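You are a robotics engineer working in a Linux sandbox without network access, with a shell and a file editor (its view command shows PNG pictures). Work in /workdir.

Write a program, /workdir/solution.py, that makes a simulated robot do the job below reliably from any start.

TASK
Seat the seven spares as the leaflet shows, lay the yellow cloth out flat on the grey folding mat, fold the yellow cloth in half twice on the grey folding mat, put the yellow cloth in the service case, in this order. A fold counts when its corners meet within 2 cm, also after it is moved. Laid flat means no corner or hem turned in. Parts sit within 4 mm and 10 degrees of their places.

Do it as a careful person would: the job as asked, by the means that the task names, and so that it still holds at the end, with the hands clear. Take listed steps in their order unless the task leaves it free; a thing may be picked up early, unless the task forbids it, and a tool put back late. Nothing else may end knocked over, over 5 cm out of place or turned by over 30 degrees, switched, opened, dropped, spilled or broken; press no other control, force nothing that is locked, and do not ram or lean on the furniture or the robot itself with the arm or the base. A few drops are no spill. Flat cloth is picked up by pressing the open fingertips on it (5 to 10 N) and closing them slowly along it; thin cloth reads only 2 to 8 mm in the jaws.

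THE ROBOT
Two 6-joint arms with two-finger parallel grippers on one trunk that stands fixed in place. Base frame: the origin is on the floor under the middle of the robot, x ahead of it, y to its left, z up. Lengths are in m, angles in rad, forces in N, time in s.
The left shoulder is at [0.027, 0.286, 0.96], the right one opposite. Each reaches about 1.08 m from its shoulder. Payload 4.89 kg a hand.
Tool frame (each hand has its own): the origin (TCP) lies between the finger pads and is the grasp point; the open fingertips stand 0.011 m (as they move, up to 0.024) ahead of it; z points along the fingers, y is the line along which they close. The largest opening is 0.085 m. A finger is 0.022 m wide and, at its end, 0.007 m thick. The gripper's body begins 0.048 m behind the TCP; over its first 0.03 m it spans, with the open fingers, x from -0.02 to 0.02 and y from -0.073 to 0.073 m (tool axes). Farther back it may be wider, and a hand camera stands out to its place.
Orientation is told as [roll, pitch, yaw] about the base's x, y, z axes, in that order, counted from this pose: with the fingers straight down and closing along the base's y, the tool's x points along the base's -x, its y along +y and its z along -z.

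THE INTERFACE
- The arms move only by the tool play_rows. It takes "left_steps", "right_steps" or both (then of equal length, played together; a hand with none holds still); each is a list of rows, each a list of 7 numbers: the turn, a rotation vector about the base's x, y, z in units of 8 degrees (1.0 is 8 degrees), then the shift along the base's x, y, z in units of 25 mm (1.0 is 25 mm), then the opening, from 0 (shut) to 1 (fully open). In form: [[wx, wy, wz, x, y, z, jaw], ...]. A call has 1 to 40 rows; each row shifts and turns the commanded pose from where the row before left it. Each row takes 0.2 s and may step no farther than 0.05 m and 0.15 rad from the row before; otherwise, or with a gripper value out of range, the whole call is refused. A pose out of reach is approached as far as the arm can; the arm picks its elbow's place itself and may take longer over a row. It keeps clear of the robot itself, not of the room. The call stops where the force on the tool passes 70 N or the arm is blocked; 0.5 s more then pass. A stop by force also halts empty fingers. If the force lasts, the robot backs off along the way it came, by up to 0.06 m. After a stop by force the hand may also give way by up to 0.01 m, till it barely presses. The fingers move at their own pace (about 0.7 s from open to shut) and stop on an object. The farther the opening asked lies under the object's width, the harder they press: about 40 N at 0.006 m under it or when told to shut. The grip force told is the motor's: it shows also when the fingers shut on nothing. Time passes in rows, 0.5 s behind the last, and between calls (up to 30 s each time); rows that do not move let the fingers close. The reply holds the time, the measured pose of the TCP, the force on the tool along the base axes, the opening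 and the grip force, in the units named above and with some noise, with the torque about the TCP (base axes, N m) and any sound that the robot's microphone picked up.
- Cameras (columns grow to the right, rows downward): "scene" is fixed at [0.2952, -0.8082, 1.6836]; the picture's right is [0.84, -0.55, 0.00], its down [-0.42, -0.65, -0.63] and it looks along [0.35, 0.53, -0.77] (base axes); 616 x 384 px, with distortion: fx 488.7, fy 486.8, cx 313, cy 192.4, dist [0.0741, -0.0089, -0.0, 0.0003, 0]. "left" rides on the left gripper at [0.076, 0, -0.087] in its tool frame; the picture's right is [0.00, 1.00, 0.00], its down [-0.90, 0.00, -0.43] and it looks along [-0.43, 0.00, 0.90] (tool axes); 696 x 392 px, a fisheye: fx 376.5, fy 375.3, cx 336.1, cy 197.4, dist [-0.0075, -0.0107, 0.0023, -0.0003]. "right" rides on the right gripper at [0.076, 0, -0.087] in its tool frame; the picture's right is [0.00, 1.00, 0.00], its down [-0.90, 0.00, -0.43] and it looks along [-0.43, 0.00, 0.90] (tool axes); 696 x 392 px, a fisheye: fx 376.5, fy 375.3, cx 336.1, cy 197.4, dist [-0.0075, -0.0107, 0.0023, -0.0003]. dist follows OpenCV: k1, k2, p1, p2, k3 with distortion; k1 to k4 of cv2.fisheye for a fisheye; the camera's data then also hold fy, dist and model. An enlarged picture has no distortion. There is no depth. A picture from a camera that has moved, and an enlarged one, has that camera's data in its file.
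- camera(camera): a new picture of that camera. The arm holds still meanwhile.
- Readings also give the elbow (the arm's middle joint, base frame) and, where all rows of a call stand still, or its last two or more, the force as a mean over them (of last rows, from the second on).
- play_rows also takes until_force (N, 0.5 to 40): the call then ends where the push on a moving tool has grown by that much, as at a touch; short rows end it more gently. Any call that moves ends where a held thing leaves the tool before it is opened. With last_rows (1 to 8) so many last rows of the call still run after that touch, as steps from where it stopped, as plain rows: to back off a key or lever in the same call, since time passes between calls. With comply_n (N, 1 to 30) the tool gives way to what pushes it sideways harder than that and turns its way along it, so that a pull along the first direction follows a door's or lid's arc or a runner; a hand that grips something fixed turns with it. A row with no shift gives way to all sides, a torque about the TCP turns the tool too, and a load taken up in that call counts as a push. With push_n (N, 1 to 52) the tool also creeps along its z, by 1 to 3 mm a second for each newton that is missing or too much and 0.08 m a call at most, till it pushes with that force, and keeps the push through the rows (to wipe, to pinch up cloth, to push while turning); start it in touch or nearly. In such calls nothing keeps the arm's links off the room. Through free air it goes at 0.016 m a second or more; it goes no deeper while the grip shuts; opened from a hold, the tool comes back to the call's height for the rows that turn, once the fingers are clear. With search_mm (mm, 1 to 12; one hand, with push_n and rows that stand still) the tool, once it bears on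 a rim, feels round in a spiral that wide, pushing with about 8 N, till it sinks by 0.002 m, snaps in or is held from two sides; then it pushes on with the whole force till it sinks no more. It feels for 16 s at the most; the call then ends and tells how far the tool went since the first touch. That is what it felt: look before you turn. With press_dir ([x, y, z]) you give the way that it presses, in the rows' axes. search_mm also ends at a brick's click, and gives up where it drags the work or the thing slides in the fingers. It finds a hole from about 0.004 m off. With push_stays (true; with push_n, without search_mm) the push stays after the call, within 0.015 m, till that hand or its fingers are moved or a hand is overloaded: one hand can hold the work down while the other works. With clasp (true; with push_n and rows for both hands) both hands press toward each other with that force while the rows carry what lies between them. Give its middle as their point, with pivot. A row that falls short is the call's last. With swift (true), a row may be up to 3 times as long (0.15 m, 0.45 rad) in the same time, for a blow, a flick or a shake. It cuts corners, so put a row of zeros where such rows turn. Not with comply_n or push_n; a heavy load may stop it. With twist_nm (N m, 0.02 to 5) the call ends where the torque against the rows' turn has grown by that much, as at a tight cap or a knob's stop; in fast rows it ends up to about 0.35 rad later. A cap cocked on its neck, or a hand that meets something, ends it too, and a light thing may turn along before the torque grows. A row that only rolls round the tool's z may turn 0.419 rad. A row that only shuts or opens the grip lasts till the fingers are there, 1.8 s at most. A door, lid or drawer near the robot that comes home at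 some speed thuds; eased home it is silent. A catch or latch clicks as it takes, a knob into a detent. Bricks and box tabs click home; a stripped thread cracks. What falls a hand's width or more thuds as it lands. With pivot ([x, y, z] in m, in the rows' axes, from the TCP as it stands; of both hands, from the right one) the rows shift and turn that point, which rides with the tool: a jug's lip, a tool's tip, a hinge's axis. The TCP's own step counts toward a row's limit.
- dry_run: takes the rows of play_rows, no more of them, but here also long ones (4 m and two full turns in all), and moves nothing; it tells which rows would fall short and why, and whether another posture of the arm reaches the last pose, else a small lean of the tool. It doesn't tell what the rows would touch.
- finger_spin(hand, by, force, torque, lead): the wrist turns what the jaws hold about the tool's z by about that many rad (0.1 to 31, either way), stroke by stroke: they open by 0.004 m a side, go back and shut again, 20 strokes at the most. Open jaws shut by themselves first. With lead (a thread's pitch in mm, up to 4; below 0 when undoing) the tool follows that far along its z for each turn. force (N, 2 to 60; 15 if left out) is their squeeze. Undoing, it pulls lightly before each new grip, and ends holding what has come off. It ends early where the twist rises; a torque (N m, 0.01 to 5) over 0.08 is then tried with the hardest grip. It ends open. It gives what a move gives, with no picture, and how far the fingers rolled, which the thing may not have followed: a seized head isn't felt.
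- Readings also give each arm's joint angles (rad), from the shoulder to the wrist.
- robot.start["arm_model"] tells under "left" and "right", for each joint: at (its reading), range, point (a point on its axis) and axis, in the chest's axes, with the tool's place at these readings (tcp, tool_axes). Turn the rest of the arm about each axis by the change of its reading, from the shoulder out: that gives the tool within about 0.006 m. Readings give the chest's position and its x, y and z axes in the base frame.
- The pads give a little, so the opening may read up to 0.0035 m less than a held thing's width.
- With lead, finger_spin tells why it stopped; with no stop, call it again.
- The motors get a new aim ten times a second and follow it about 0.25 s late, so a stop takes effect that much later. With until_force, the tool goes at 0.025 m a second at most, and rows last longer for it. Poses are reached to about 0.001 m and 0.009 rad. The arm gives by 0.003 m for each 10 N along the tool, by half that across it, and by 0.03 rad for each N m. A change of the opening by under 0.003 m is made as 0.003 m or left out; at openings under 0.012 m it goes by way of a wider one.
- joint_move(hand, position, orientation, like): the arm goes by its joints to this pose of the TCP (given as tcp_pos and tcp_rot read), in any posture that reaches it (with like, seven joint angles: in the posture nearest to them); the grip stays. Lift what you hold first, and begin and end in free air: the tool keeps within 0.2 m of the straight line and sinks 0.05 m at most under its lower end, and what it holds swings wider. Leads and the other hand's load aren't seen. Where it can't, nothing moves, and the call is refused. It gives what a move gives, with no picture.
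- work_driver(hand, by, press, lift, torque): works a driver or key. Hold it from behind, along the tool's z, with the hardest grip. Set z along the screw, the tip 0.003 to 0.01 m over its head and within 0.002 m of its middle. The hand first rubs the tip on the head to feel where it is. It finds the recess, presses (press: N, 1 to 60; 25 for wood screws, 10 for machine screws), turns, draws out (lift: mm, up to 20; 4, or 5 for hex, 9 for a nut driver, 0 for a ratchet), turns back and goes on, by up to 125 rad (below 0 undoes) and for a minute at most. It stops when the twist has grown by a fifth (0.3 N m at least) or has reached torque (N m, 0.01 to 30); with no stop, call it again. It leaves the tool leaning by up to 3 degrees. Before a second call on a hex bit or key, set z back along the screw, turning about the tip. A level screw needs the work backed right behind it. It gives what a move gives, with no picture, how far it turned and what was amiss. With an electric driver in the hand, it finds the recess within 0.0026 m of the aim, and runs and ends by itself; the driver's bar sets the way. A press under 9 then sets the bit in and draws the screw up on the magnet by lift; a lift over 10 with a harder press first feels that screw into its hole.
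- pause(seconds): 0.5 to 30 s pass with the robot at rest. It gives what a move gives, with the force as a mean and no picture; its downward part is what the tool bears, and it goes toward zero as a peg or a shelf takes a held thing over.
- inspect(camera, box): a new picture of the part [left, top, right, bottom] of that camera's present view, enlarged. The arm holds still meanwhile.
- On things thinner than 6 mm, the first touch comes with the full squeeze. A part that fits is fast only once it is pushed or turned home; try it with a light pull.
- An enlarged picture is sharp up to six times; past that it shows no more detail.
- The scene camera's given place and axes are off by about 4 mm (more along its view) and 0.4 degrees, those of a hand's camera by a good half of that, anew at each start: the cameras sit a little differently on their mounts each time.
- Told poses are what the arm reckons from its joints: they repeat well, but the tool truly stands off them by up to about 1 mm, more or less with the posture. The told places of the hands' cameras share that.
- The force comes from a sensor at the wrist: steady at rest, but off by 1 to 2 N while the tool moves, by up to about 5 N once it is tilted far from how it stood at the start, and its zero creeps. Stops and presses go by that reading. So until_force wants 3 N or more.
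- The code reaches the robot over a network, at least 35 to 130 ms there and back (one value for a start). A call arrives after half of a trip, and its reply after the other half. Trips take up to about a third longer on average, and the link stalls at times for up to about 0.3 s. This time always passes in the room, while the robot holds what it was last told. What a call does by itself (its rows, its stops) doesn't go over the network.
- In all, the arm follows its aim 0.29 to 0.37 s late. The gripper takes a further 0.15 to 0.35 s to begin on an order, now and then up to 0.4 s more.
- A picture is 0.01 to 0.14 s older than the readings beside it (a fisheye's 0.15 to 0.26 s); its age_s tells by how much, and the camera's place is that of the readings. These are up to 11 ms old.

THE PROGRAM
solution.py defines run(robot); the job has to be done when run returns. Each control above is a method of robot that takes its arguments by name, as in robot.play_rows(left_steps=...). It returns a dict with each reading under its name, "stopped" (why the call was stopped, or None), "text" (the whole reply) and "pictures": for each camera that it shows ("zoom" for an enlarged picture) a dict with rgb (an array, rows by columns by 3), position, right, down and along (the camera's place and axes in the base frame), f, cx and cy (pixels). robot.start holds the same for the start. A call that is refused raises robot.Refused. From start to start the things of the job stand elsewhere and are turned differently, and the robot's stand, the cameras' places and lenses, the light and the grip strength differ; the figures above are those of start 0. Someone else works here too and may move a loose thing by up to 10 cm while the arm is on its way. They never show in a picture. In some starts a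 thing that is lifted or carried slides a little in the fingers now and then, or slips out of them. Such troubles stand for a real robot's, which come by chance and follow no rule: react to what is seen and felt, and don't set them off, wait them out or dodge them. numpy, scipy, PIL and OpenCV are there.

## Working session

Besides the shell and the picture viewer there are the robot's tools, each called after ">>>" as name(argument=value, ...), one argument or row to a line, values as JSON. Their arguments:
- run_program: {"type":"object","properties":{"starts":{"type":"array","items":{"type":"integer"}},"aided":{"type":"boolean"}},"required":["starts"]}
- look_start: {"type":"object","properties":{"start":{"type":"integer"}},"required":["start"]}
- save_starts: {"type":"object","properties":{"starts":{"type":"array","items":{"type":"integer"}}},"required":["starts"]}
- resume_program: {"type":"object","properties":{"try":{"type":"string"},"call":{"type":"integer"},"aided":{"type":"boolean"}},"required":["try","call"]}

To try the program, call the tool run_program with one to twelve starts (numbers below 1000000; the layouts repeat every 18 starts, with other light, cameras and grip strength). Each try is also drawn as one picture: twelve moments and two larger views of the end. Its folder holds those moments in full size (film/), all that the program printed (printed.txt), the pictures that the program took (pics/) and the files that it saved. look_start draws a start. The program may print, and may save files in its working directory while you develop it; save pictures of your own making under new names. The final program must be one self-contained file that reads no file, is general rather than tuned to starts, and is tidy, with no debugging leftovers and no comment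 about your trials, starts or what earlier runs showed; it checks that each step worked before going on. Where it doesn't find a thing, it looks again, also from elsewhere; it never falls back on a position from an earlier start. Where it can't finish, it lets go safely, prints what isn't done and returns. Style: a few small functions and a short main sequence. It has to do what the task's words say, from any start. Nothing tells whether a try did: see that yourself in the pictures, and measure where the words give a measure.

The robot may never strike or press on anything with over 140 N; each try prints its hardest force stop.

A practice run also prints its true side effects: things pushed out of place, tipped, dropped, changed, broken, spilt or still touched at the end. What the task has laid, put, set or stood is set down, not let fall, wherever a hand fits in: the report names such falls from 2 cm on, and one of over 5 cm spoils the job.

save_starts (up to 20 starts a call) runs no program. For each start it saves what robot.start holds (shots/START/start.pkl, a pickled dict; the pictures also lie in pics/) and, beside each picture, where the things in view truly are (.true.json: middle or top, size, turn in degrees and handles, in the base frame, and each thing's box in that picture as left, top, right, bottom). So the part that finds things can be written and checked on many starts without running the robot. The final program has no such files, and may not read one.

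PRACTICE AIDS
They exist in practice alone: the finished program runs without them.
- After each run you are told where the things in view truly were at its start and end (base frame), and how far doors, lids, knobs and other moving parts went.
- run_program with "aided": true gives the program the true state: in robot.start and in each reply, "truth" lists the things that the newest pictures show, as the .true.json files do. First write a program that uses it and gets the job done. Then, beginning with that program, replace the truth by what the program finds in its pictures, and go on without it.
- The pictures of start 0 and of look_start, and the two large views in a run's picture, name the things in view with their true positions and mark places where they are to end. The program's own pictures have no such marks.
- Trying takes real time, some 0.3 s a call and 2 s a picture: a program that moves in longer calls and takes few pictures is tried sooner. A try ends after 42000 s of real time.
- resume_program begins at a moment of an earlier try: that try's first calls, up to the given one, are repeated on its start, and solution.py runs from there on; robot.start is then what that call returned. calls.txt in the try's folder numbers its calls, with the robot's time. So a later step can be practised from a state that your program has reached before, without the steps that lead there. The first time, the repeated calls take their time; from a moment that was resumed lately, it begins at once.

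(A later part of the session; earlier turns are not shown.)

```bash
cd /workdir; cat src/c_spares.py
```

```text
# ---------------------------------------------------------------- finding the mat, the case and the spares

# Per spare, in m: radius, height, width between the pads, height of the fingertips over its foot.
SPARES = {'filter': (0.012, 0.049, 0.024, 0.027), 'grease': (0.020, 0.045, 0.040, 0.024),
          'oil': (0.015, 0.085, 0.030, 0.030), 'shock': (0.010, 0.061, 0.016, 0.034),
          'relay': (0.019, 0.044, 0.028, 0.024), 'cup': (0.015, 0.043, 0.014, 0.026)}
# Its bands from foot to top, in mm: from, to, radius, colour.
BANDS = {'filter': [(0, 8, 12, 'black'), (8, 41, 11.5, 'amber'), (41, 49, 12, 'black')],
         'grease': [(0, 34, 19.7, 'white'), (34, 45, 20, 'black')],
         'oil': [(0, 20, 15, 'white'), (20, 46, 15, 'red'), (46, 55, 13, 'white'), (61, 70, 8.4, 'red')],
         'shock': [(0, 28, 8, 'black'), (33, 45, 8, 'black'), (55, 61, 6, 'white')],
         'relay': [(0, 7, 14, 'black'), (7, 44, 13.5, 'orange')],
         'cup': [(0, 26, 13.5, 'blue'), (26, 38, 8.3, 'brown')]}
LOOKS = {
    ('filter', 'upright'): [(45, circle(12), 'edge', 2), (49, circle(7), 'dark', 1), (25, circle(9), 'green', -1),
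                            (49, circle(17), 'dark', -0.4), (49, circle(4), 'pale', -1)],
    ('grease', 'upright'): [(40, circle(20), 'edge', 1.5), (45, circle(16), 'grey', 1), (45, circle(4), 'pale', 0.5),
                            (20, circle(16), 'green', -1), (45, circle(16), 'pale', -0.7)],
    ('oil', 'upright'): [(48, circle(15), 'edge', 1), (67, circle(8.4), 'edge', 1), (70, circle(6), 'red', 1),
                         (53, circle(12.5), 'pale', 0.6), (20, circle(11), 'green', -1)],
    ('shock', 'upright'): [(58, circle(6), 'edge', 2), (61, circle(3.5), 'pale', 1), (61, circle(9), 'pale', -0.7),
                           (20, circle(5), 'green', -1), (20, circle(6), 'brown', -1), (20, circle(6), 'blue', -1)],
    ('relay', 'upright'): [(43, box(13.4, 13.4), 'edge', 2), (44, box(10, 10), 'orange', 1),
                           (22, circle(10), 'green', -1), (30, circle(28), 'orange', -0.4)],
    ('cup', 'upright'): [(19, circle(14), 'edge', 1), (43, circle(4.3), 'edge', 0.5), (19, circle(12), 'blue', 1.2),
                         (37, circle(5), 'blue', -0.6), (37, circle(5), 'green', -1)],
    ('grease', 'inverted'): [(42, circle(19.7), 'edge', 2), (45, circle(15), 'pale', 1), (45, circle(5), 'dark', -1)],
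    ('relay', 'inverted'): [(42, box(14, 14), 'edge', 2), (44, box(10, 10), 'dark', 1), (44, box(18, 18), 'dark', -1)]}


def lying_looks(name):
    """Marks of a spare on its side, about its middle, with its top toward +x."""
    axis, middle = max(band[2] for band in BANDS[name]), SPARES[name][1] * 500
    marks = []
    for a, b, r, colour in BANDS[name]:
        a, b, top = a - middle, b - middle, axis + 0.95 * r
        sides = [np.vstack([stroke((a, y), (b, y)) for y in (-out, out)]) for out in (r, r + 5)]
        ends = np.vstack([stroke((x, -0.6 * r), (x, 0.6 * r)) for x in (a, b)])
        marks += [(top if name == 'relay' else axis, sides[0], 'edge', (b - a) / 25), (top, ends, 'edge', 0.7),
                  (top, box(0.35 * (b - a), 0.55 * r, (a + b) / 2), colour, 1), (axis, sides[1], colour, -0.4)]
    return marks


LOOKS.update({(name, 'lying'): lying_looks(name) for name in SPARES})
LOOKS['cup', 'lying'][0] = (14, stroke((-19, -14), (-19, 14)), 'blue', 1)
LOOKS['cup', 'lying'] += [(14, box(17, 18, -8), 'blue', -1)]
LOOKS['grease', 'lying'] += [(38, box(3, 14, 17), 'white', -1), (38, box(14, 12, -6), 'white', 1)]
# The leaflet's order, with each pocket's place on the case (mm) and its outline.
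POCKETS = [('filter', (122.5, -62), circle(13.4)), ('grease', (119.5, 0), circle(21.4)),
           ('oil', (122.5, 62), circle(16.4)), ('shock', (64.5, -24), circle(9.4)),
           ('relay', (64.5, 23), box(15.4, 15.4)), ('cup', (66.5, -69), circle(16.4)), ('cup', (66.5, 69), circle(16.4))]
FOAM = [(19, shape + np.r_[spot, 0, 0] / 1000, 'rim', 1) for _, spot, shape in POCKETS]
CASE = [(22, box(152, 96), 'edge', 2), (10, box(70, 70, -59), 'orange', 1),
        (19, stroke((94, -80), (94, 80)), 'dark', 1), (0, box(175, 119), 'orange', -1)]
MAT = [(2, box(178, 178), 'edge', 1), (2, box(165, 165), 'grey', 1), (2, box(165, 165), 'green', -0.5),
       (0, box(190, 190), 'green', 0.5)]
LEAFLET = [(0, stroke((0, -210), (0, 210)), 'edge', 1), (10, stroke((4, -205), (4, 205)), 'pale', 1),
           (0, stroke((-12, -200), (-12, 200)), 'pale', -0.7), (0, stroke((-12, -200), (-12, 200)), 'green', 0.5),
           *[(10, stroke((4, y - 8), (4, y + 8)), 'pale', 0.2 if abs(y) < 210 else -0.3) for y in (-220, -200, 200, 220)]]
MAT_TOP, CASE_FLOOR, FOAM_TOP = TABLE + 0.002, TABLE + 0.004, TABLE + 0.019
Spare = namedtuple('Spare', 'name pose state floor sure', defaults=('upright', TABLE, True))


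def search(arms, hand, marks, name, near=None):
    """Find a large thing from high up, from elsewhere if the first view does not show it."""
    side = 1 if hand == 'left' else -1
    for x, y in (0.42, 0.25), (0.6, 0.2), (0.5, 0.45), (0.55, 0.02):
        arms.go(hand, dict(p=[x, side * y, TABLE + 0.46], yaw=0))
        mid, reach = (np.array([x + 0.2, side * y]), 0.45) if near is None else (near, 0.2)
        score, pose = locate([arms.look(hand)], marks, mid, reach, 0.003, range(-30, 31, 3))
        log('   search', name, score, pose)  #D
        if score > 0.6:
            return pose
    raise Unfinished(f'the {name} was not found')


def find_mat(arms):
    """Find the mat and calibrate the left camera on its corners."""
    mat = search(arms, 'left', MAT, 'folding mat')
    pics = [arms.view('left', np.r_[mat[:2], MAT_TOP], 0.27, height, yaw, back=0.06)
            for height, yaw in ((0.36, 0), (0.36, 90), (0.22, 90), (0.22, -90), (0.36, -90))]
    _, mat = locate(pics, MAT[:1], mat, 0.015, 0.001, mat[2] + np.arange(-3, 3.1, 0.5))
    corners = [((2, np.vstack([stroke((-15 * a, 0), (-70 * a, 0)), stroke((0, -15 * b), (0, -70 * b))]), 'edge', 1),
                0.1775 * np.array([a, b])) for a in (1, -1) for b in (1, -1)]
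    arms.mount['left'], mat = calibrate(pics, corners, mat, 0.0004)
    log('   mat', mat, [t['top'] for t in arms.thing('mat')])  #D
    return mat


def pocket(k, case):
    return np.r_[placed(np.divide(POCKETS[k][1], 1000), case), case[2]]


def foam_view(arms, case, height=0.17, yaw=0):
    return arms.view('right', np.r_[placed([0.094, 0], case), FOAM_TOP], 0.12, height, yaw, back=0)


def sight_case(pic, case, filled=0):
    """The case's pose from its rim and empty pockets, or None if they are not about where they were."""
    marks = FOAM[filled:] + [(24, box(152, 96), 'edge', 1)]
    score, rough = locate([pic], marks, case, 0.03, 0.0008, case[2] + np.arange(-6, 6.1, 1))
    _, pose = locate([pic], marks, rough, 0.003, 0.00025, rough[2] + np.arange(-1.2, 1.3, 0.2))
    log('   case', round(score, 2), pose)  #D
    return pose if score > 0.4 else None


def find_case(arms, filled=0, case=None):
    """The case's pose; it is searched for if it is not where it last stood."""
    for yaw in 0, -90, 90, 0:
        rough = search(arms, 'right', CASE, 'service case') if case is None else case
        case = sight_case(foam_view(arms, rough, yaw=yaw), rough, filled)
        if case is not None:
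            return case
    raise Unfinished('the pockets of the case were not found')


def calibrate_on_case(arms, case):
    pics = [foam_view(arms, case, height, yaw) for height, yaw in ((0.14, 0), (0.14, -90), (0.28, -90), (0.28, 90), (0.14, 90))]
    landmarks = [((19, shape, 'rim', 1), np.divide(spot, 1000)) for _, spot, shape in POCKETS]
    arms.mount['right'], case = calibrate(pics, landmarks, case, 0.0002)
    return case


def floor_at(places, scene):
    """The height of what a spare would lie on."""
    x, y = np.moveaxis(local(places, scene.case), -1, 0)
    in_case, on_mat = (abs(x) < 0.152) & (abs(y) < 0.096), abs(local(places, scene.mat)).max(-1) < 0.178
    return np.select([in_case & (x > 0.035), in_case, on_mat], [FOAM_TOP, CASE_FLOOR, MAT_TOP], TABLE)


def off_limits(places, scene):
    """Where no loose spare can be: the leaflet, which has pictures of them, and the pockets already filled."""
    x, y = np.moveaxis(local(places, scene.leaflet), -1, 0)
    filled = [norm(places - pocket(k, scene.case)[:2]) < 0.012 for k in range(scene.filled)]
    return np.any([(x > -0.008) & (abs(y) < 0.228 + np.clip(x, 0, 0.06)), *filled], 0)


def turns_of(name, state, step):
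    return np.arange(0, 360 if state == 'lying' else 90 if name == 'relay' else 1, step)


def spot_spares(arms, scene, mid, names, fallen=False):
    """Likely places of the named spares, best first, from three views round mid; fallen also seeks toppled ones."""
    pics = [arms.view('right', np.r_[mid + [dx, dy], TABLE], 0.27, 0.38, yaw, 5)
            for dx, dy, yaw in ((0.04, 0.05, 55), (-0.04, 0, 0), (0.04, -0.02, -55))]
    pickle.dump((pics, mid, scene.case, names, arms.truth), open('fs_%03d.pkl' % arms.n, 'wb'))  #D
    half, px = (0.27, 0.0015) if fallen else (0.36, 0.0012)
    places = grid(mid, half, px)
    floors = floor_at(places, scene)
    on_table = match(pics, [(0, circle(30), 'green', 1)], mid, half, px)[0] > 0.3
    free = (on_table | fallen & (floors > TABLE)) & ~off_limits(places, scene)
    scores = {name: np.max([match(pics, marks, mid, half, px, turns_of(*kind, 15), floor).max(0) * (abs(floors - floor) < 0.01)
                            for kind, marks in LOOKS.items() if kind[0] == name and (fallen or kind[1] == 'upright')
                            for floor in (TABLE, FOAM_TOP)[:1 + fallen]], 0) for name in set(names)}
    found, names = [], list(names)
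    while names:
        name = max(names, key=lambda name: (scores[name] * free).max())
        best = np.unravel_index((scores[name] * free).argmax(), free.shape)
        log('   spare', name, scores[name][best].round(2), places[best])  #D
        if (scores[name] * free)[best] > (0.3 if fallen else 0.4):
            found.append(Spare(name, np.r_[places[best], 0]))
            free &= norm(places - places[best]) > 0.025
        names.remove(name)
    return found


def filter_heading(pics, pose, floor):
    """Where a lying filter's top points: only at its foot a groove dims the end of the yellow paper."""
    strip = placed(np.dstack(np.meshgrid(np.arange(-0.021, 0.021, 0.0001), np.linspace(-0.003, 0.003, 20))), pose)
    vote = 0
    for pic in pics:
        yellow = np.nan_to_num(sample(pic, strip, floor + 0.0235).mean(0) @ [1, 0, -1])
        paper = yellow[yellow >= 0.3 * np.median(yellow)]
        vote += paper[-10:-2].mean() / paper[-30:-15].mean() - paper[2:10].mean() / paper[15:30].mean()
    log('   filter vote', vote)  #D
    return pose[2] + 180 * (vote < 0)


def examine(arms, scene, name, at):
    """The named spare near a point, exactly, from two close views; None if it is not there."""
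    for _ in range(2):
        pics = [arms.view('right', np.r_[at[:2], TABLE + 0.03], 0.075, 0.17, yaw, back=0) for yaw in (-50, 50)]
        under = float(floor_at(at[:2], scene))
        fits = [(*locate(pics, marks, at, 0.03, 0.001, turns_of(*kind, 10), floor), kind, floor) for kind, marks in LOOKS.items()
                for floor in {under, min(under, CASE_FLOOR) if kind[1] == 'upright' else under}]
        score, pose, kind, floor = max(fits, key=lambda fit: fit[0] + 0.12 * (fit[2][0] == name))
        log('   examine', arms.n, name, pose, floor, ['%s %s %.2f' % (*f[2], f[0]) for f in sorted(fits, key=lambda f: -f[0])[:3]], [((t['centre'][:2] - pose[:2]) * 1000, t['tilt']) for t in arms.thing(name) if norm(t['centre'][:2] - pose[:2]) < 0.04])  #D
        if kind[0] != name or score < 0.4 or off_limits(pose[:2], scene):
            return None
        if norm(pose[:2] - at[:2]) < 0.015 and floor_at(pose[:2], scene) == under:
            break
        at = pose
    turns = pose[2] + np.arange(-7.5, 7.6, 1.5) if len(turns_of(*kind, 10)) > 1 else (0,)
    _, pose = locate(pics, LOOKS[kind], pose, 0.002, 0.00025, turns, floor)
    if kind[1] != 'upright': pickle.dump((pics, name, kind, pose, floor, arms.truth), open('ex_%03d.pkl' % arms.n, 'wb'))  #D
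    if kind == ('filter', 'lying'):
        pose[2] = filter_heading(pics, pose, floor)
    return Spare(name, pose, kind[1], floor, score > 0.55 or floor == TABLE)


def tries_at(at, failures):
    return sum(norm(at[:2] - failure[:2]) < 0.008 for failure in failures)


def find_spare(arms, scene, name, guesses, failures):
    """A spare at a guessed place or wherever it has got to, but not where three attempts have failed."""
    areas = [guess[:2] for guess in guesses[:1]]
    areas += list(placed([[0.03, -0.23], [0.03, 0.1], [0.03, -0.5], [0.28, -0.3], [0.03, 0.4]], scene.case))
    wider = (spare.pose for mid in areas for spare in spot_spares(arms, scene, mid, [name] * 4, fallen=True))
    for at in chain(guesses, wider):
        spare = tries_at(at, failures) < 3 and examine(arms, scene, name, at)
        if spare and tries_at(spare.pose, failures) < 3:
            return spare
    raise Unfinished(f'the {name} was not found')


# ---------------------------------------------------------------- seating the spares

DROP = []  #D
def grip_height(name, floor):
    return floor + SPARES[name][3] + tip_ahead(SPARES[name][2])


def obstacles(scene):
    """Points (x, y, z) on the case's walls, the leaflet and the other spares."""
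    walls = [np.linspace((x, -0.094), (x, 0.094), 40) for x in (-0.15, 0.035, 0.15)]
    walls += [np.linspace((-0.15, y), (0.15, y), 60) for y in (-0.094, 0.094)]
    points = [(*at, TABLE + 0.024) for at in placed(np.vstack(walls), scene.case)]
    points += [(*placed([0.36 * z, y], scene.leaflet), TABLE + z) for z in (0.03, 0.08, 0.14) for y in np.linspace(-0.22, 0.22, 45)]
    seated = [Spare(POCKETS[k][0], pocket(k, scene.case), floor=CASE_FLOOR) for k in range(scene.filled)]
    for name, pose, _, floor, _ in scene.loose + seated:
        radius, height = SPARES[name][:2]
        for r, z in (radius, min(height, 0.024 if name == 'cup' else 0.058)), (0.008, height):
            points += [(*pose[:2] + r * along(a), floor + z) for a in range(0, 360, 20)]
    return np.array(points)


def clearance(at, yaw, opening, tips, scene):
    """The least room round the open hand with its fingertips at height tips, up to 2 cm."""
    points = obstacles(scene)
    points = points[points[:, 2] > tips]
    x, y = abs(local(points, np.r_[at[:2], yaw])).T
    up = points[:, 2] - tips
    out = np.minimum(0.073, opening / 2 + np.interp(up, [0, 0.02, 0.04, 0.06], [0.008, 0.011, 0.026, 0.05]))
    return np.maximum(x - np.interp(up, [0.025, 0.04], [0.012, 0.02]), y - out).min(initial=0.02)


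def best_yaw(spare, gap, scene):
    """The hand's yaw with the most room round a standing spare."""
    _, _, width, tips = SPARES[spare.name]
    yaws = wrap(spare.pose[2], 90) + np.array([-90, 0, 90]) if spare.name == 'relay' else np.arange(-90, 91, 10)
    return max(yaws[abs(yaws) < 105],
               key=lambda yaw: clearance(spare.pose, yaw, width + gap, spare.floor + tips - 0.003, scene) - 2e-5 * abs(yaw))


def holds(arms, name):
    return abs(arms.width('right') - SPARES[name][2]) < 0.0045


def let_go(arms, gap=0.01):
    arms.go('right', dict(w=min(OPEN, arms.width('right') + gap)))
    arms.go('right', dict(by=[0, 0, 0.09]), step=0.02)


def lower(arms, at, z, **goal):
    """Lower the right hand until it feels something; gives how far over z that is."""
    arms.go('right', dict(p=[*at, z - 0.011], **goal), step=0.002, until_force=4)
    return arms.pos('right')[2] - z


def pick(arms, spare, scene):
    """Grip a standing spare, checking on the way down that it is still there; tells whether it is in the hand."""
    name, pose, _, floor, _ = spare
    _, height, width, _ = SPARES[name]
    arms.go('right', dict(p=[*pose[:2], TABLE + 0.15], yaw=best_yaw(spare, 0.018, scene), w=width + 0.018),
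            dict(p=[*pose[:2], floor + min(height, 0.055) + 0.03]), step=0.03)
    pic = arms.look('right', np.r_[pose[:2], floor + 0.04], 0.04)
    still_there, _ = locate([pic], LOOKS[name, 'upright'], pose, 0.004, 0.0004, (pose[2],), floor)
    log('   still %.2f' % still_there)  #D
    if still_there > 0.15 and arms.go('right', dict(p=[*pose[:2], grip_height(name, floor)]), step=0.005, until_force=5):
        arms.go('right', dict(w=width - 0.012))
        arms.say('grip', 'right')  #D
        if holds(arms, name):
            return True
    let_go(arms)
    return False


def carry(arms, to, yaw, scene, radius, below):
    """Carry a spare that ends below under the hand over a point, as low as may be; tells whether it is still held."""
    start, points, width = arms.pos('right')[:2], obstacles(scene), arms.width('right')

    def needed(via):
        path = np.vstack([np.linspace(start, via, 40), np.linspace(via, to, 40)])
        gap = norm(points[:, None, :2] - path).min(1)
        return max([TABLE + 0.024 + below, *points[gap < radius + 0.006, 2] + below,
                    *points[gap < width / 2 + 0.03, 2] + tip_ahead(width)]) + 0.012

    via = min([(start + to) / 2 + r * along(a) for r in (0, 0.04, 0.08) for a in range(90, 271, 45)], key=needed)
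    z = needed(via)
    log('   carry foot %.3f' % (z - below - TABLE), via - (start + to) / 2)  #D
    for goal in dict(p=[*start, z]), dict(p=[*via, z], yaw=yaw), dict(p=[*to, z]):
        if not arms.go('right', goal, step=0.022) and arms.reading['stopped'] or arms.width('right') < arms.jaw['right'] + 0.004:
            arms.say('LOST', 'right')  #D
            return False
        if DROP and scene.filled not in DROP and np.random.default_rng(arms.n + int(start[0] * 1e5)).random() < (0.3 if goal['p'][0] == start[0] else 1):  #D
            DROP.append(scene.filled); arms.go('right', dict(by=[*(to - via) * 0.6 * (arms.n % 3 > 0) * ('yaw' in goal), 0.005], tilt=(25, 10))); arms.go('right', dict(w=0.07)); arms.go('right', dict(by=[0, 0, 0.03], tilt=(0, 0))); return False  #D
    return True


def load(arms):
    """The force and torque on the right hand, at rest."""
    readings = [arms.robot.pause(seconds=0.5) for _ in range(2)]
    arms.n += 2  #D
    return np.mean([[r['right_mean force'], r['right_wrist_torque']] for r in readings], 0)


def insert(arms, name, at):
    """Lower the held spare into its pocket. Where it lands on the rim, the wrist's torque tells on which side."""
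    z = grip_height(name, CASE_FLOOR)
    spots = at + np.array([r * along(a) for r, n in ((0, 1), (0.0017, 6), (0.0034, 12)) for a in np.arange(n) * 360 / n])
    odds = -norm(spots - at) / 0.002
    for _ in range(5):
        spot = spots[odds.argmax()]
        arms.go('right', dict(p=[*spot, z + 0.024]), step=0.015)
        free = load(arms)
        high = lower(arms, spot, z)
        arms.say('down %.1f' % (high * 1000), 'right')  #D
        if high > 0.003 and holds(arms, name):
            arms.move({'right': {}, 'n': 6}, push_n=7, push_stays=True)
            force, torque = load(arms) - free
            contact = (np.array([-torque[1], torque[0]]) - (z - CASE_FLOOR) * force[:2]) / max(force[2], 5)
            arms.say('push %.1f' % ((arms.pos('right')[2] - z) * 1000), 'right'); log('     lever', contact * 1000)  #D
            if name == 'filter' or norm(contact) < 0.004:
                arms.move({'right': {}, 'n': 6}, push_n=25)
                arms.say('firm %.1f' % ((arms.pos('right')[2] - z) * 1000), 'right')  #D
            odds -= 10 * (norm(spots - spot) < 0.001) + (spots - spot) @ contact / (norm(spots - spot) + 0.001) / 0.005
        if not holds(arms, name) or arms.pos('right')[2] - z < 0.0095:
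            return holds(arms, name)
    return False


def press_home(arms, name, at):
    """Press a spare to the floor of its pocket with the shut fingers; tells whether its top ends at the right height."""
    z = CASE_FLOOR + SPARES[name][1] + tip_ahead(0)
    arms.go('right', dict(p=[*at, z + 0.035], w=0), dict(p=[*at, z + 0.016]), step=0.015)
    high = lower(arms, at, z)
    for force in 20, 35, 50:
        arms.say('top %.1f' % (high * 1000), 'right')  #D
        if high > 0.0015:
            arms.move({'right': {}, 'n': 8}, push_n=force)
            arms.go('right', dict(p=[*at, z + high + 0.003]))
            high = lower(arms, at, z)
        else: break  #D
    arms.go('right', dict(by=[0, 0, 0.06]), step=0.02)
    return -0.008 < high < 0.003


def seat(arms, spare, scene):
    """Bring a standing spare into the next pocket; tells whether it sits. If it will not go in, it is put back."""
    name, target = spare.name, pocket(scene.filled, scene.case)
    if norm(spare.pose[:2] - target[:2]) < 0.003 and spare.floor == CASE_FLOOR:
        return press_home(arms, name, target[:2])
    if not pick(arms, spare, scene):
        return False
    home_yaw, yaw = arms.angles('right')[0], best_yaw(Spare(name, target, floor=CASE_FLOOR), 0.01, scene)
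    size = SPARES[name][0], grip_height(name, 0)
    inserted = carry(arms, target[:2], yaw, scene, *size) and insert(arms, name, target[:2])
    if not inserted and holds(arms, name) and carry(arms, spare.pose[:2], home_yaw, scene, *size):
        lower(arms, spare.pose[:2], grip_height(name, spare.floor))
    let_go(arms)
    return inserted and press_home(arms, name, target[:2])


def fetch(arms, spare, scene, bench, tries):
    """Lay a fallen spare along the bench, a free spot of the mat; tells whether the grip found it."""
    name, pose, state, floor, _ = spare
    height, across = SPARES[name][1], max(band[2] for band in BANDS[name]) / 500
    tips = floor + (0.003 if state == 'lying' else height - 0.018)
    grips = [(placed([x * height, 0], pose), 0, across + 0.014) for x in (0, -0.2, 0.2, -0.45, 0.45)]
    if height < 0.07:
        length = height if state == 'lying' else across
        grips[3:3] = [(placed([0, y], pose), 90, length + 0.014) for y in (0, -0.008, 0.008)]
    grips.sort(key=lambda grip: -min(0.002, clearance(grip[0], pose[2] + grip[1], grip[2], tips + 0.003, scene)))
    at, turn, opening = grips[2 * tries]
    arms.go('right', dict(p=[*at, TABLE + 0.15], yaw=wrap(pose[2] + turn + 25, 180) - 25, w=opening), dict(p=[*at, tips + 0.06]))
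    arms.go('right', dict(p=[*at, tips + tip_ahead(opening - 0.02)]), step=0.004, until_force=5)
    z = arms.pos('right')[2] - floor
    arms.go('right', dict(w=0))
    arms.say('fetch', 'right')  #D
    gripped = arms.width('right') > 0.006
    if gripped and carry(arms, bench[:2], bench[2] + turn, scene, height / 2 + norm(at - pose[:2]), z):
        arms.go('right', dict(p=[*bench[:2], MAT_TOP + z + 0.02]), step=0.02)
        lower(arms, bench[:2], MAT_TOP + z)
    let_go(arms, 0.016)
    return gripped


def roll_over(arms, spare, yaw):
    """Turn a spare on the bench by a quarter turn: an inverted one onto its side, a lying one onto its foot."""
    name, pose, state, _, _ = spare
    radius, height, _, _ = SPARES[name]
    if state == 'lying':
        yaw, ahead, before, after = 35 + wrap(pose[2] - 35), 0.034 - height / 2, max(0.026, radius + 0.008), 0.034
    else:
        ahead, before, after = 0.012, 0.036, radius + 0.012
    at = placed([ahead, 0], np.r_[pose[:2], yaw])
    arms.go('right', dict(p=[*at, TABLE + 0.12], yaw=yaw, w=2 * radius + 0.02), dict(tilt=(-50, 0)),
            dict(p=[*at, MAT_TOP + before + 0.04], tilt=(-50, 0)))
    arms.go('right', dict(p=[*at, MAT_TOP + before], tilt=(-50, 0)), step=0.004, until_force=5)
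    arms.go('right', dict(w=0))
    arms.say('roll', 'right')  #D
    arms.go('right', dict(by=[0, 0, 0.025]), dict(p=[*at, MAT_TOP + after + 0.018], tilt=(40, 0)), step=0.015)
    lower(arms, at, MAT_TOP + after, tilt=(40, 0))
    arms.say('rolled', 'right')  #D
    let_go(arms, 0.03)
    arms.go('right', dict(p=[*at, TABLE + 0.15]))


def seat_next(arms, scene):
    """Seat the leaflet's next spare; if it has fallen over, it is first stood up on the mat."""
    names = [name for name, _, _ in POCKETS[scene.filled:]]
    bench = placed([-0.07, -0.055], scene.mat)
    bench = np.r_[bench, heading(bench - ARM_ROOT['right'][:2]) - 95]
    guesses, failures, stale = [], [], all(other.name != names[0] for other in scene.loose)
    for attempt in range(18):
        if stale:
            scene.loose, stale = spot_spares(arms, scene, placed([0.03, -0.23], scene.case), names), False
        spare = find_spare(arms, scene, names[0], guesses + [other.pose for other in scene.loose if other.name == names[0]], failures)
        scene.loose = [other for other in scene.loose if norm(other.pose[:2] - spare.pose[:2]) > 0.02]
        period = 180 if spare.state == 'lying' else 90 if spare.name == 'relay' else 1
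        if spare.state == 'upright':
            sits = seat(arms, spare, scene)
            log('SEAT', scene.filled, spare.name, attempt, sits)  #D
            guesses, stale, scene.filled = [arms.pos('right')], True, scene.filled + sits
            scene.case = find_case(arms, scene.filled, scene.case)
            if sits:
                return
            failures += [spare.pose] * (1 if spare.sure else 2)
            continue
        if norm(spare.pose[:2] - bench[:2]) < 0.04 and abs(wrap(spare.pose[2] - bench[2], period)) < 11:
            roll_over(arms, spare, bench[2])
        elif not fetch(arms, spare, scene, bench, tries_at(spare.pose, failures)):
            failures += [spare.pose] * (1 if spare.sure else 2)
        guesses = [arms.pos('right')]
    raise Unfinished(f'the {names[0]} could not be seated')


def survey(arms):
    """Find the mat, the leaflet and the case, and calibrate both hand cameras on them."""
    arms.move({hand: dict(by=[0, 0, TABLE + 0.46 - arms.pos(hand)[2]]) for hand in HANDS})
    arms.park('right')
    mat = find_mat(arms)
    arms.park('left')
    case = calibrate_on_case(arms, find_case(arms))
    leaflet = search(arms, 'right', LEAFLET, 'leaflet', placed([0.36, 0.03], case))
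    return SimpleNamespace(mat=mat, leaflet=leaflet, case=case, loose=[], filled=0)
```

```bash
cd /workdir; cat src/d_see.py
```

```text
# ---------------------------------------------------------------- seeing the cloth

CLOTH, CLOTH_TOP = 0.273, MAT_TOP + 0.002
SIDE = {'left': 1, 'right': -1}
Tip = namedtuple('Tip', 'at out flaw index', defaults=(0, 0))
Cloth = namedtuple('Cloth', 'outline area tips pic')


def cross(a, b):
    return a[..., 0] * b[..., 1] - a[..., 1] * b[..., 0]


def fit_line(points):
    """A point on the best line, its direction from the first point to the last, and the largest miss."""
    middle = points.mean(0)
    way = np.linalg.svd(points - middle, full_matrices=False)[2][0]
    return middle, way * np.sign(way @ (points[-1] - points[0])), abs(cross(points - middle, way)).max()


def meet(a, b):
    return a[0] + a[1] * cross(b[0] - a[0], b[1]) / (cross(a[1], b[1]) + 1e-9)


def tips_of(outline):
    """The outline's sharp turns; the flaw tells how unlike a true corner each one looks."""
    before, after = outline - np.roll(outline, 12, 0), np.roll(outline, -12, 0) - outline
    turn = np.arctan2(cross(before, after), (before * after).sum(1))
    tips = []
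    for i in np.flatnonzero((turn > 0.6) & (turn == maximum_filter1d(turn, 25, mode='wrap'))):
        a, b = (fit_line(outline.take(i + way * np.arange(4, 24), 0, mode='wrap')) for way in (-1, 1))
        angle = np.degrees(np.arccos(np.clip(a[1] @ b[1], -1, 1)))
        flaw = max(0, (angle - 98) / 10, (75 - angle) / 40) + norm(meet(a, b) - outline[i]) / 0.004 + max(a[2], b[2]) / 0.003
        tips.append(Tip(outline[i], -unit(a[1] + b[1]), min(flaw, 9), i))
    return tips


def beside(cloth, tip, way):
    """The hem next to a tip, onward (1) or back (-1) along the outline: a pinch at a corner would leave it curled."""
    points = cloth.outline.take(tip.index + way * np.arange(65), 0, mode='wrap')
    return Tip(points[48], turned(fit_line(points[32:][::way])[1], -90), tip.flaw + fit_line(points[6:])[2] / 0.003, tip.index)


def trace(pic, mid, half, scene, px=0.0006):
    """The largest yellow patch near mid, with its outline anticlockwise in 1 mm steps; None if there is none."""
    places = grid(mid, half, px)
    mask = (paint(blur(sample(pic, places, CLOTH_TOP), 1), 'yellow') > 0.5) & ~off_limits(places, scene)
    _, patches = cv2.connectedComponents(cv2.morphologyEx(np.uint8(mask), cv2.MORPH_CLOSE, np.ones((5, 5))))
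    sizes = np.bincount(patches[mask], minlength=1)
    if sizes.max() * px ** 2 < 0.005:
        return None
    border = cv2.findContours(np.uint8(patches == sizes.argmax()), cv2.RETR_EXTERNAL, cv2.CHAIN_APPROX_NONE)[0][0][:, 0]
    points = gaussian_filter1d(places[border[:, 1], border[:, 0]], 1, axis=0, mode='wrap')
    area = cross(points, np.roll(points, -1, 0)).sum() / 2
    points = points[::int(np.sign(area))]
    way = np.r_[0, norm(np.diff(points, axis=0)).cumsum()]
    outline = np.c_[tuple(np.interp(np.arange(0, way[-1], 0.001), way, part) for part in points.T)]
    return Cloth(outline, abs(area) / CLOTH ** 2, tips_of(outline), pic)


def stand_by(arms, hand, scene):
    """Take an empty hand out of the other's way."""
    here, spot = arms.pos(hand), np.r_[np.maximum(scene.mat[:2] + [-0.15, SIDE[hand] * 0.38], [0.42, -1]), TABLE + 0.26]
    if norm(here - spot) > 0.02:
        arms.go(hand, dict(p=[*here[:2], max(here[2], TABLE + 0.2)]), dict(p=spot, yaw=0))


def see_cloth(arms, scene, at, hand='left', radius=0.24):
    """The cloth from above, the view centred on it; None if it is not near at."""
    for _ in range(3):
        arms.jaw[hand] = OPEN
        cloth = trace(arms.view(hand, np.r_[at[:2], CLOTH_TOP], radius, 0.16 + radius, back=0.33 * radius), at, radius + 0.04, scene)
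        if cloth is None:
            return None
        middle = (cloth.outline.min(0) + cloth.outline.max(0)) / 2
        pixels = project(cloth.pic, np.c_[cloth.outline, np.full(len(cloth.outline), CLOTH_TOP)])
        if pixels.min() > 8 and (pixels < np.subtract(cloth.pic['rgb'].shape[1::-1], 8)).all() and norm(middle - at[:2]) < 0.09:
            break
        at = middle
    draw(arms, cloth, middle, hand)  #D
    return cloth


def find_cloth(arms, scene, at):
    """The cloth near at or anywhere else on the table."""
    places = [at, *placed([[0, 0.28], [0, 0], [0.15, 0.3], [0, -0.3], [0, -0.6], [0, 0.55]], scene.mat)]
    for place in places:
        hand = 'left' if place[1] > scene.mat[1] - 0.2 else 'right'
        stand_by(arms, HANDS[hand == 'left'], scene)
        cloth = see_cloth(arms, scene, place, hand)
        if cloth:
            return cloth
    raise Unfinished('the cloth was not found')


def corners_of(cloth):
    """Where the cloth's four sides would meet: near right, far right, far left, near left."""
    centre, _, turn = cv2.minAreaRect(np.float32(cloth.outline))
    sides = []
    for way in wrap(turn, 90) + np.array([180, -90, 0, 90]):
        out, across = local(cloth.outline, np.r_[centre, way]).T
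        on_side = np.flatnonzero((out > 0) & (abs(across) < 0.7 * abs(across).max()))
        sides.append(fit_line(cloth.outline[on_side]))
    return np.array([meet(a, b) for a, b in zip(sides, sides[1:] + sides[:1])])


def corner_tips(cloth):
    corners = corners_of(cloth)
    return [Tip(at, unit(unit(at - a) + unit(at - b))) for a, at, b in zip(np.roll(corners, 1, 0), corners, np.roll(corners, -1, 0))]


def seams(cloth, px=0.0006):
    """Places inside the outline where an edge that lies on top shows as a line."""
    places = grid(cloth.outline.mean(0), 0.18, px)
    inside = cv2.fillPoly(np.zeros(places.shape[:2], np.uint8), [np.int32((cloth.outline - places[0, 0])[:, ::-1] / px)], 1)
    depth = cv2.distanceTransform(inside, cv2.DIST_L2, 3) * px
    shade, core = np.log(np.nan_to_num(sample(cloth.pic, places, CLOTH_TOP)[..., :2].mean(-1)) + 10), np.float32(depth > 0.003)
    shade, lines = core * (shade - blur(core * shade, 8) / (blur(core, 8) + 1e-6)), 0
    for turn in range(0, 180, 15):
        u, v = np.moveaxis(turned(np.dstack(np.mgrid[-20:21, -20:21]), turn), -1, 0)
        bell = np.exp(-(u / 10) ** 2 - (v / 1.7) ** 2)
        step, ridge = v * bell, (v ** 2 - np.average(v ** 2, weights=bell)) * bell
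        lines = np.maximum(lines, np.hypot(*[cv2.filter2D(shade, -1, kernel / abs(kernel).sum()) for kernel in (step, ridge)]))
    return places[(depth > 0.006) & (lines > 3.5 * np.median(lines[depth > 0.006]))]


def flaws(cloth, limit=0.012):
    """The corners and stretches of hem that are turned in; each one's flaw tells how far in it reaches."""
    corners, points = corners_of(cloth), np.vstack([cloth.outline, seams(cloth)])
    outs = turned(unit(np.roll(corners, -1, 0) - corners), -90)
    depths = ((corners - points[:, None]) * outs).sum(-1)
    size = depths.min(1) * (1 + (np.arange(len(points)) < len(cloth.outline))) * (depths.min(1) < 0.06)
    found = []
    while size.max() > limit:
        k = size.argmax()
        sides = depths[k] < depths[k].min() + 0.025
        found.append(Tip(points[k] + depths[k, sides] @ outs[sides], unit(outs[sides].sum(0)), size[k] * np.sqrt(sides.sum())))
        size[norm(points - points[k]) < 0.05] = 0
    log('   flaws', [(t.at.round(3).tolist(), round(heading(t.out)), round(t.flaw * 1000)) for t in found], 'sides', sides_of(corners).round(4), 'diag', norm(corners[:2] - corners[2:]).round(3))  #D
    return found


def sides_of(corners):
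    return norm(corners - np.roll(corners, -1, 0))


def edge_near(arms, hand, at, out):
    """Where the cloth ends on the way out through a point, from close by; None if no edge is there any more."""
    pic = arms.look(hand, np.r_[at, CLOTH_TOP], 0.04)
    steps = np.dstack(np.mgrid[-0.025:0.02:0.0004, -0.011:0.011:0.0004])
    image = np.nan_to_num(blur(sample(pic, placed(steps, np.r_[at, heading(out)]), CLOTH_TOP), 1))
    yellow = paint(image, 'yellow') > 0.5
    covered = (yellow & (image[..., 0] > 0.45 * np.percentile(yellow * image[..., 0], 90))).mean(1) > 0.1
    ends = np.flatnonzero(covered[:-1] & ~covered[1:])
    log('   edge', hand, (steps[ends, 0, 0] * 1000).round(1))  #D
    return at + steps[ends[0], 0, 0] * out if len(ends) else None


def draw(arms, cloth, mid, tag):  #D
    im = np.nan_to_num(sample(cloth.pic, grid(mid, 0.21, 0.0006), CLOTH_TOP)).astype(np.uint8)[..., ::-1].copy()  #D
    cr = lambda p: tuple(int(v) for v in ((np.asarray(p)[:2] - mid[:2]) / 0.0006 + 350)[::-1])  #D
    for t in cloth.tips: cv2.circle(im, cr(t.at), 9, (255, 0, 0), 2); cv2.putText(im, '%.1f' % t.flaw, cr(t.at + 0.02 * t.out - [-0.005, 0.015]), 0, 1, (255, 255, 255), 3)  #D
    tr = (arms.thing('yellow cloth') or [None])[0]  #D
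    for c in tr['own_corners'] if tr else []: cv2.circle(im, cr(c), 7, (0, 0, 255), -1); cv2.putText(im, '%d' % round((c[2] - 0.743) * 1000), cr(np.add(c, [0.008, 0.005, 0])), 0, 0.9, (0, 0, 255), 2)  #D
    cv2.imwrite('sv_%03d_%s.jpg' % (arms.n, tag), im); pickle.dump((cloth.pic, tr, mid), open('sv_%03d_%s.pkl' % (arms.n, tag), 'wb'))  #D
    log('   cloth', arms.n, tag, 'area %.2f' % cloth.area, tr and tr['lies_open'], tr and tr['own_corners'])  #D
```

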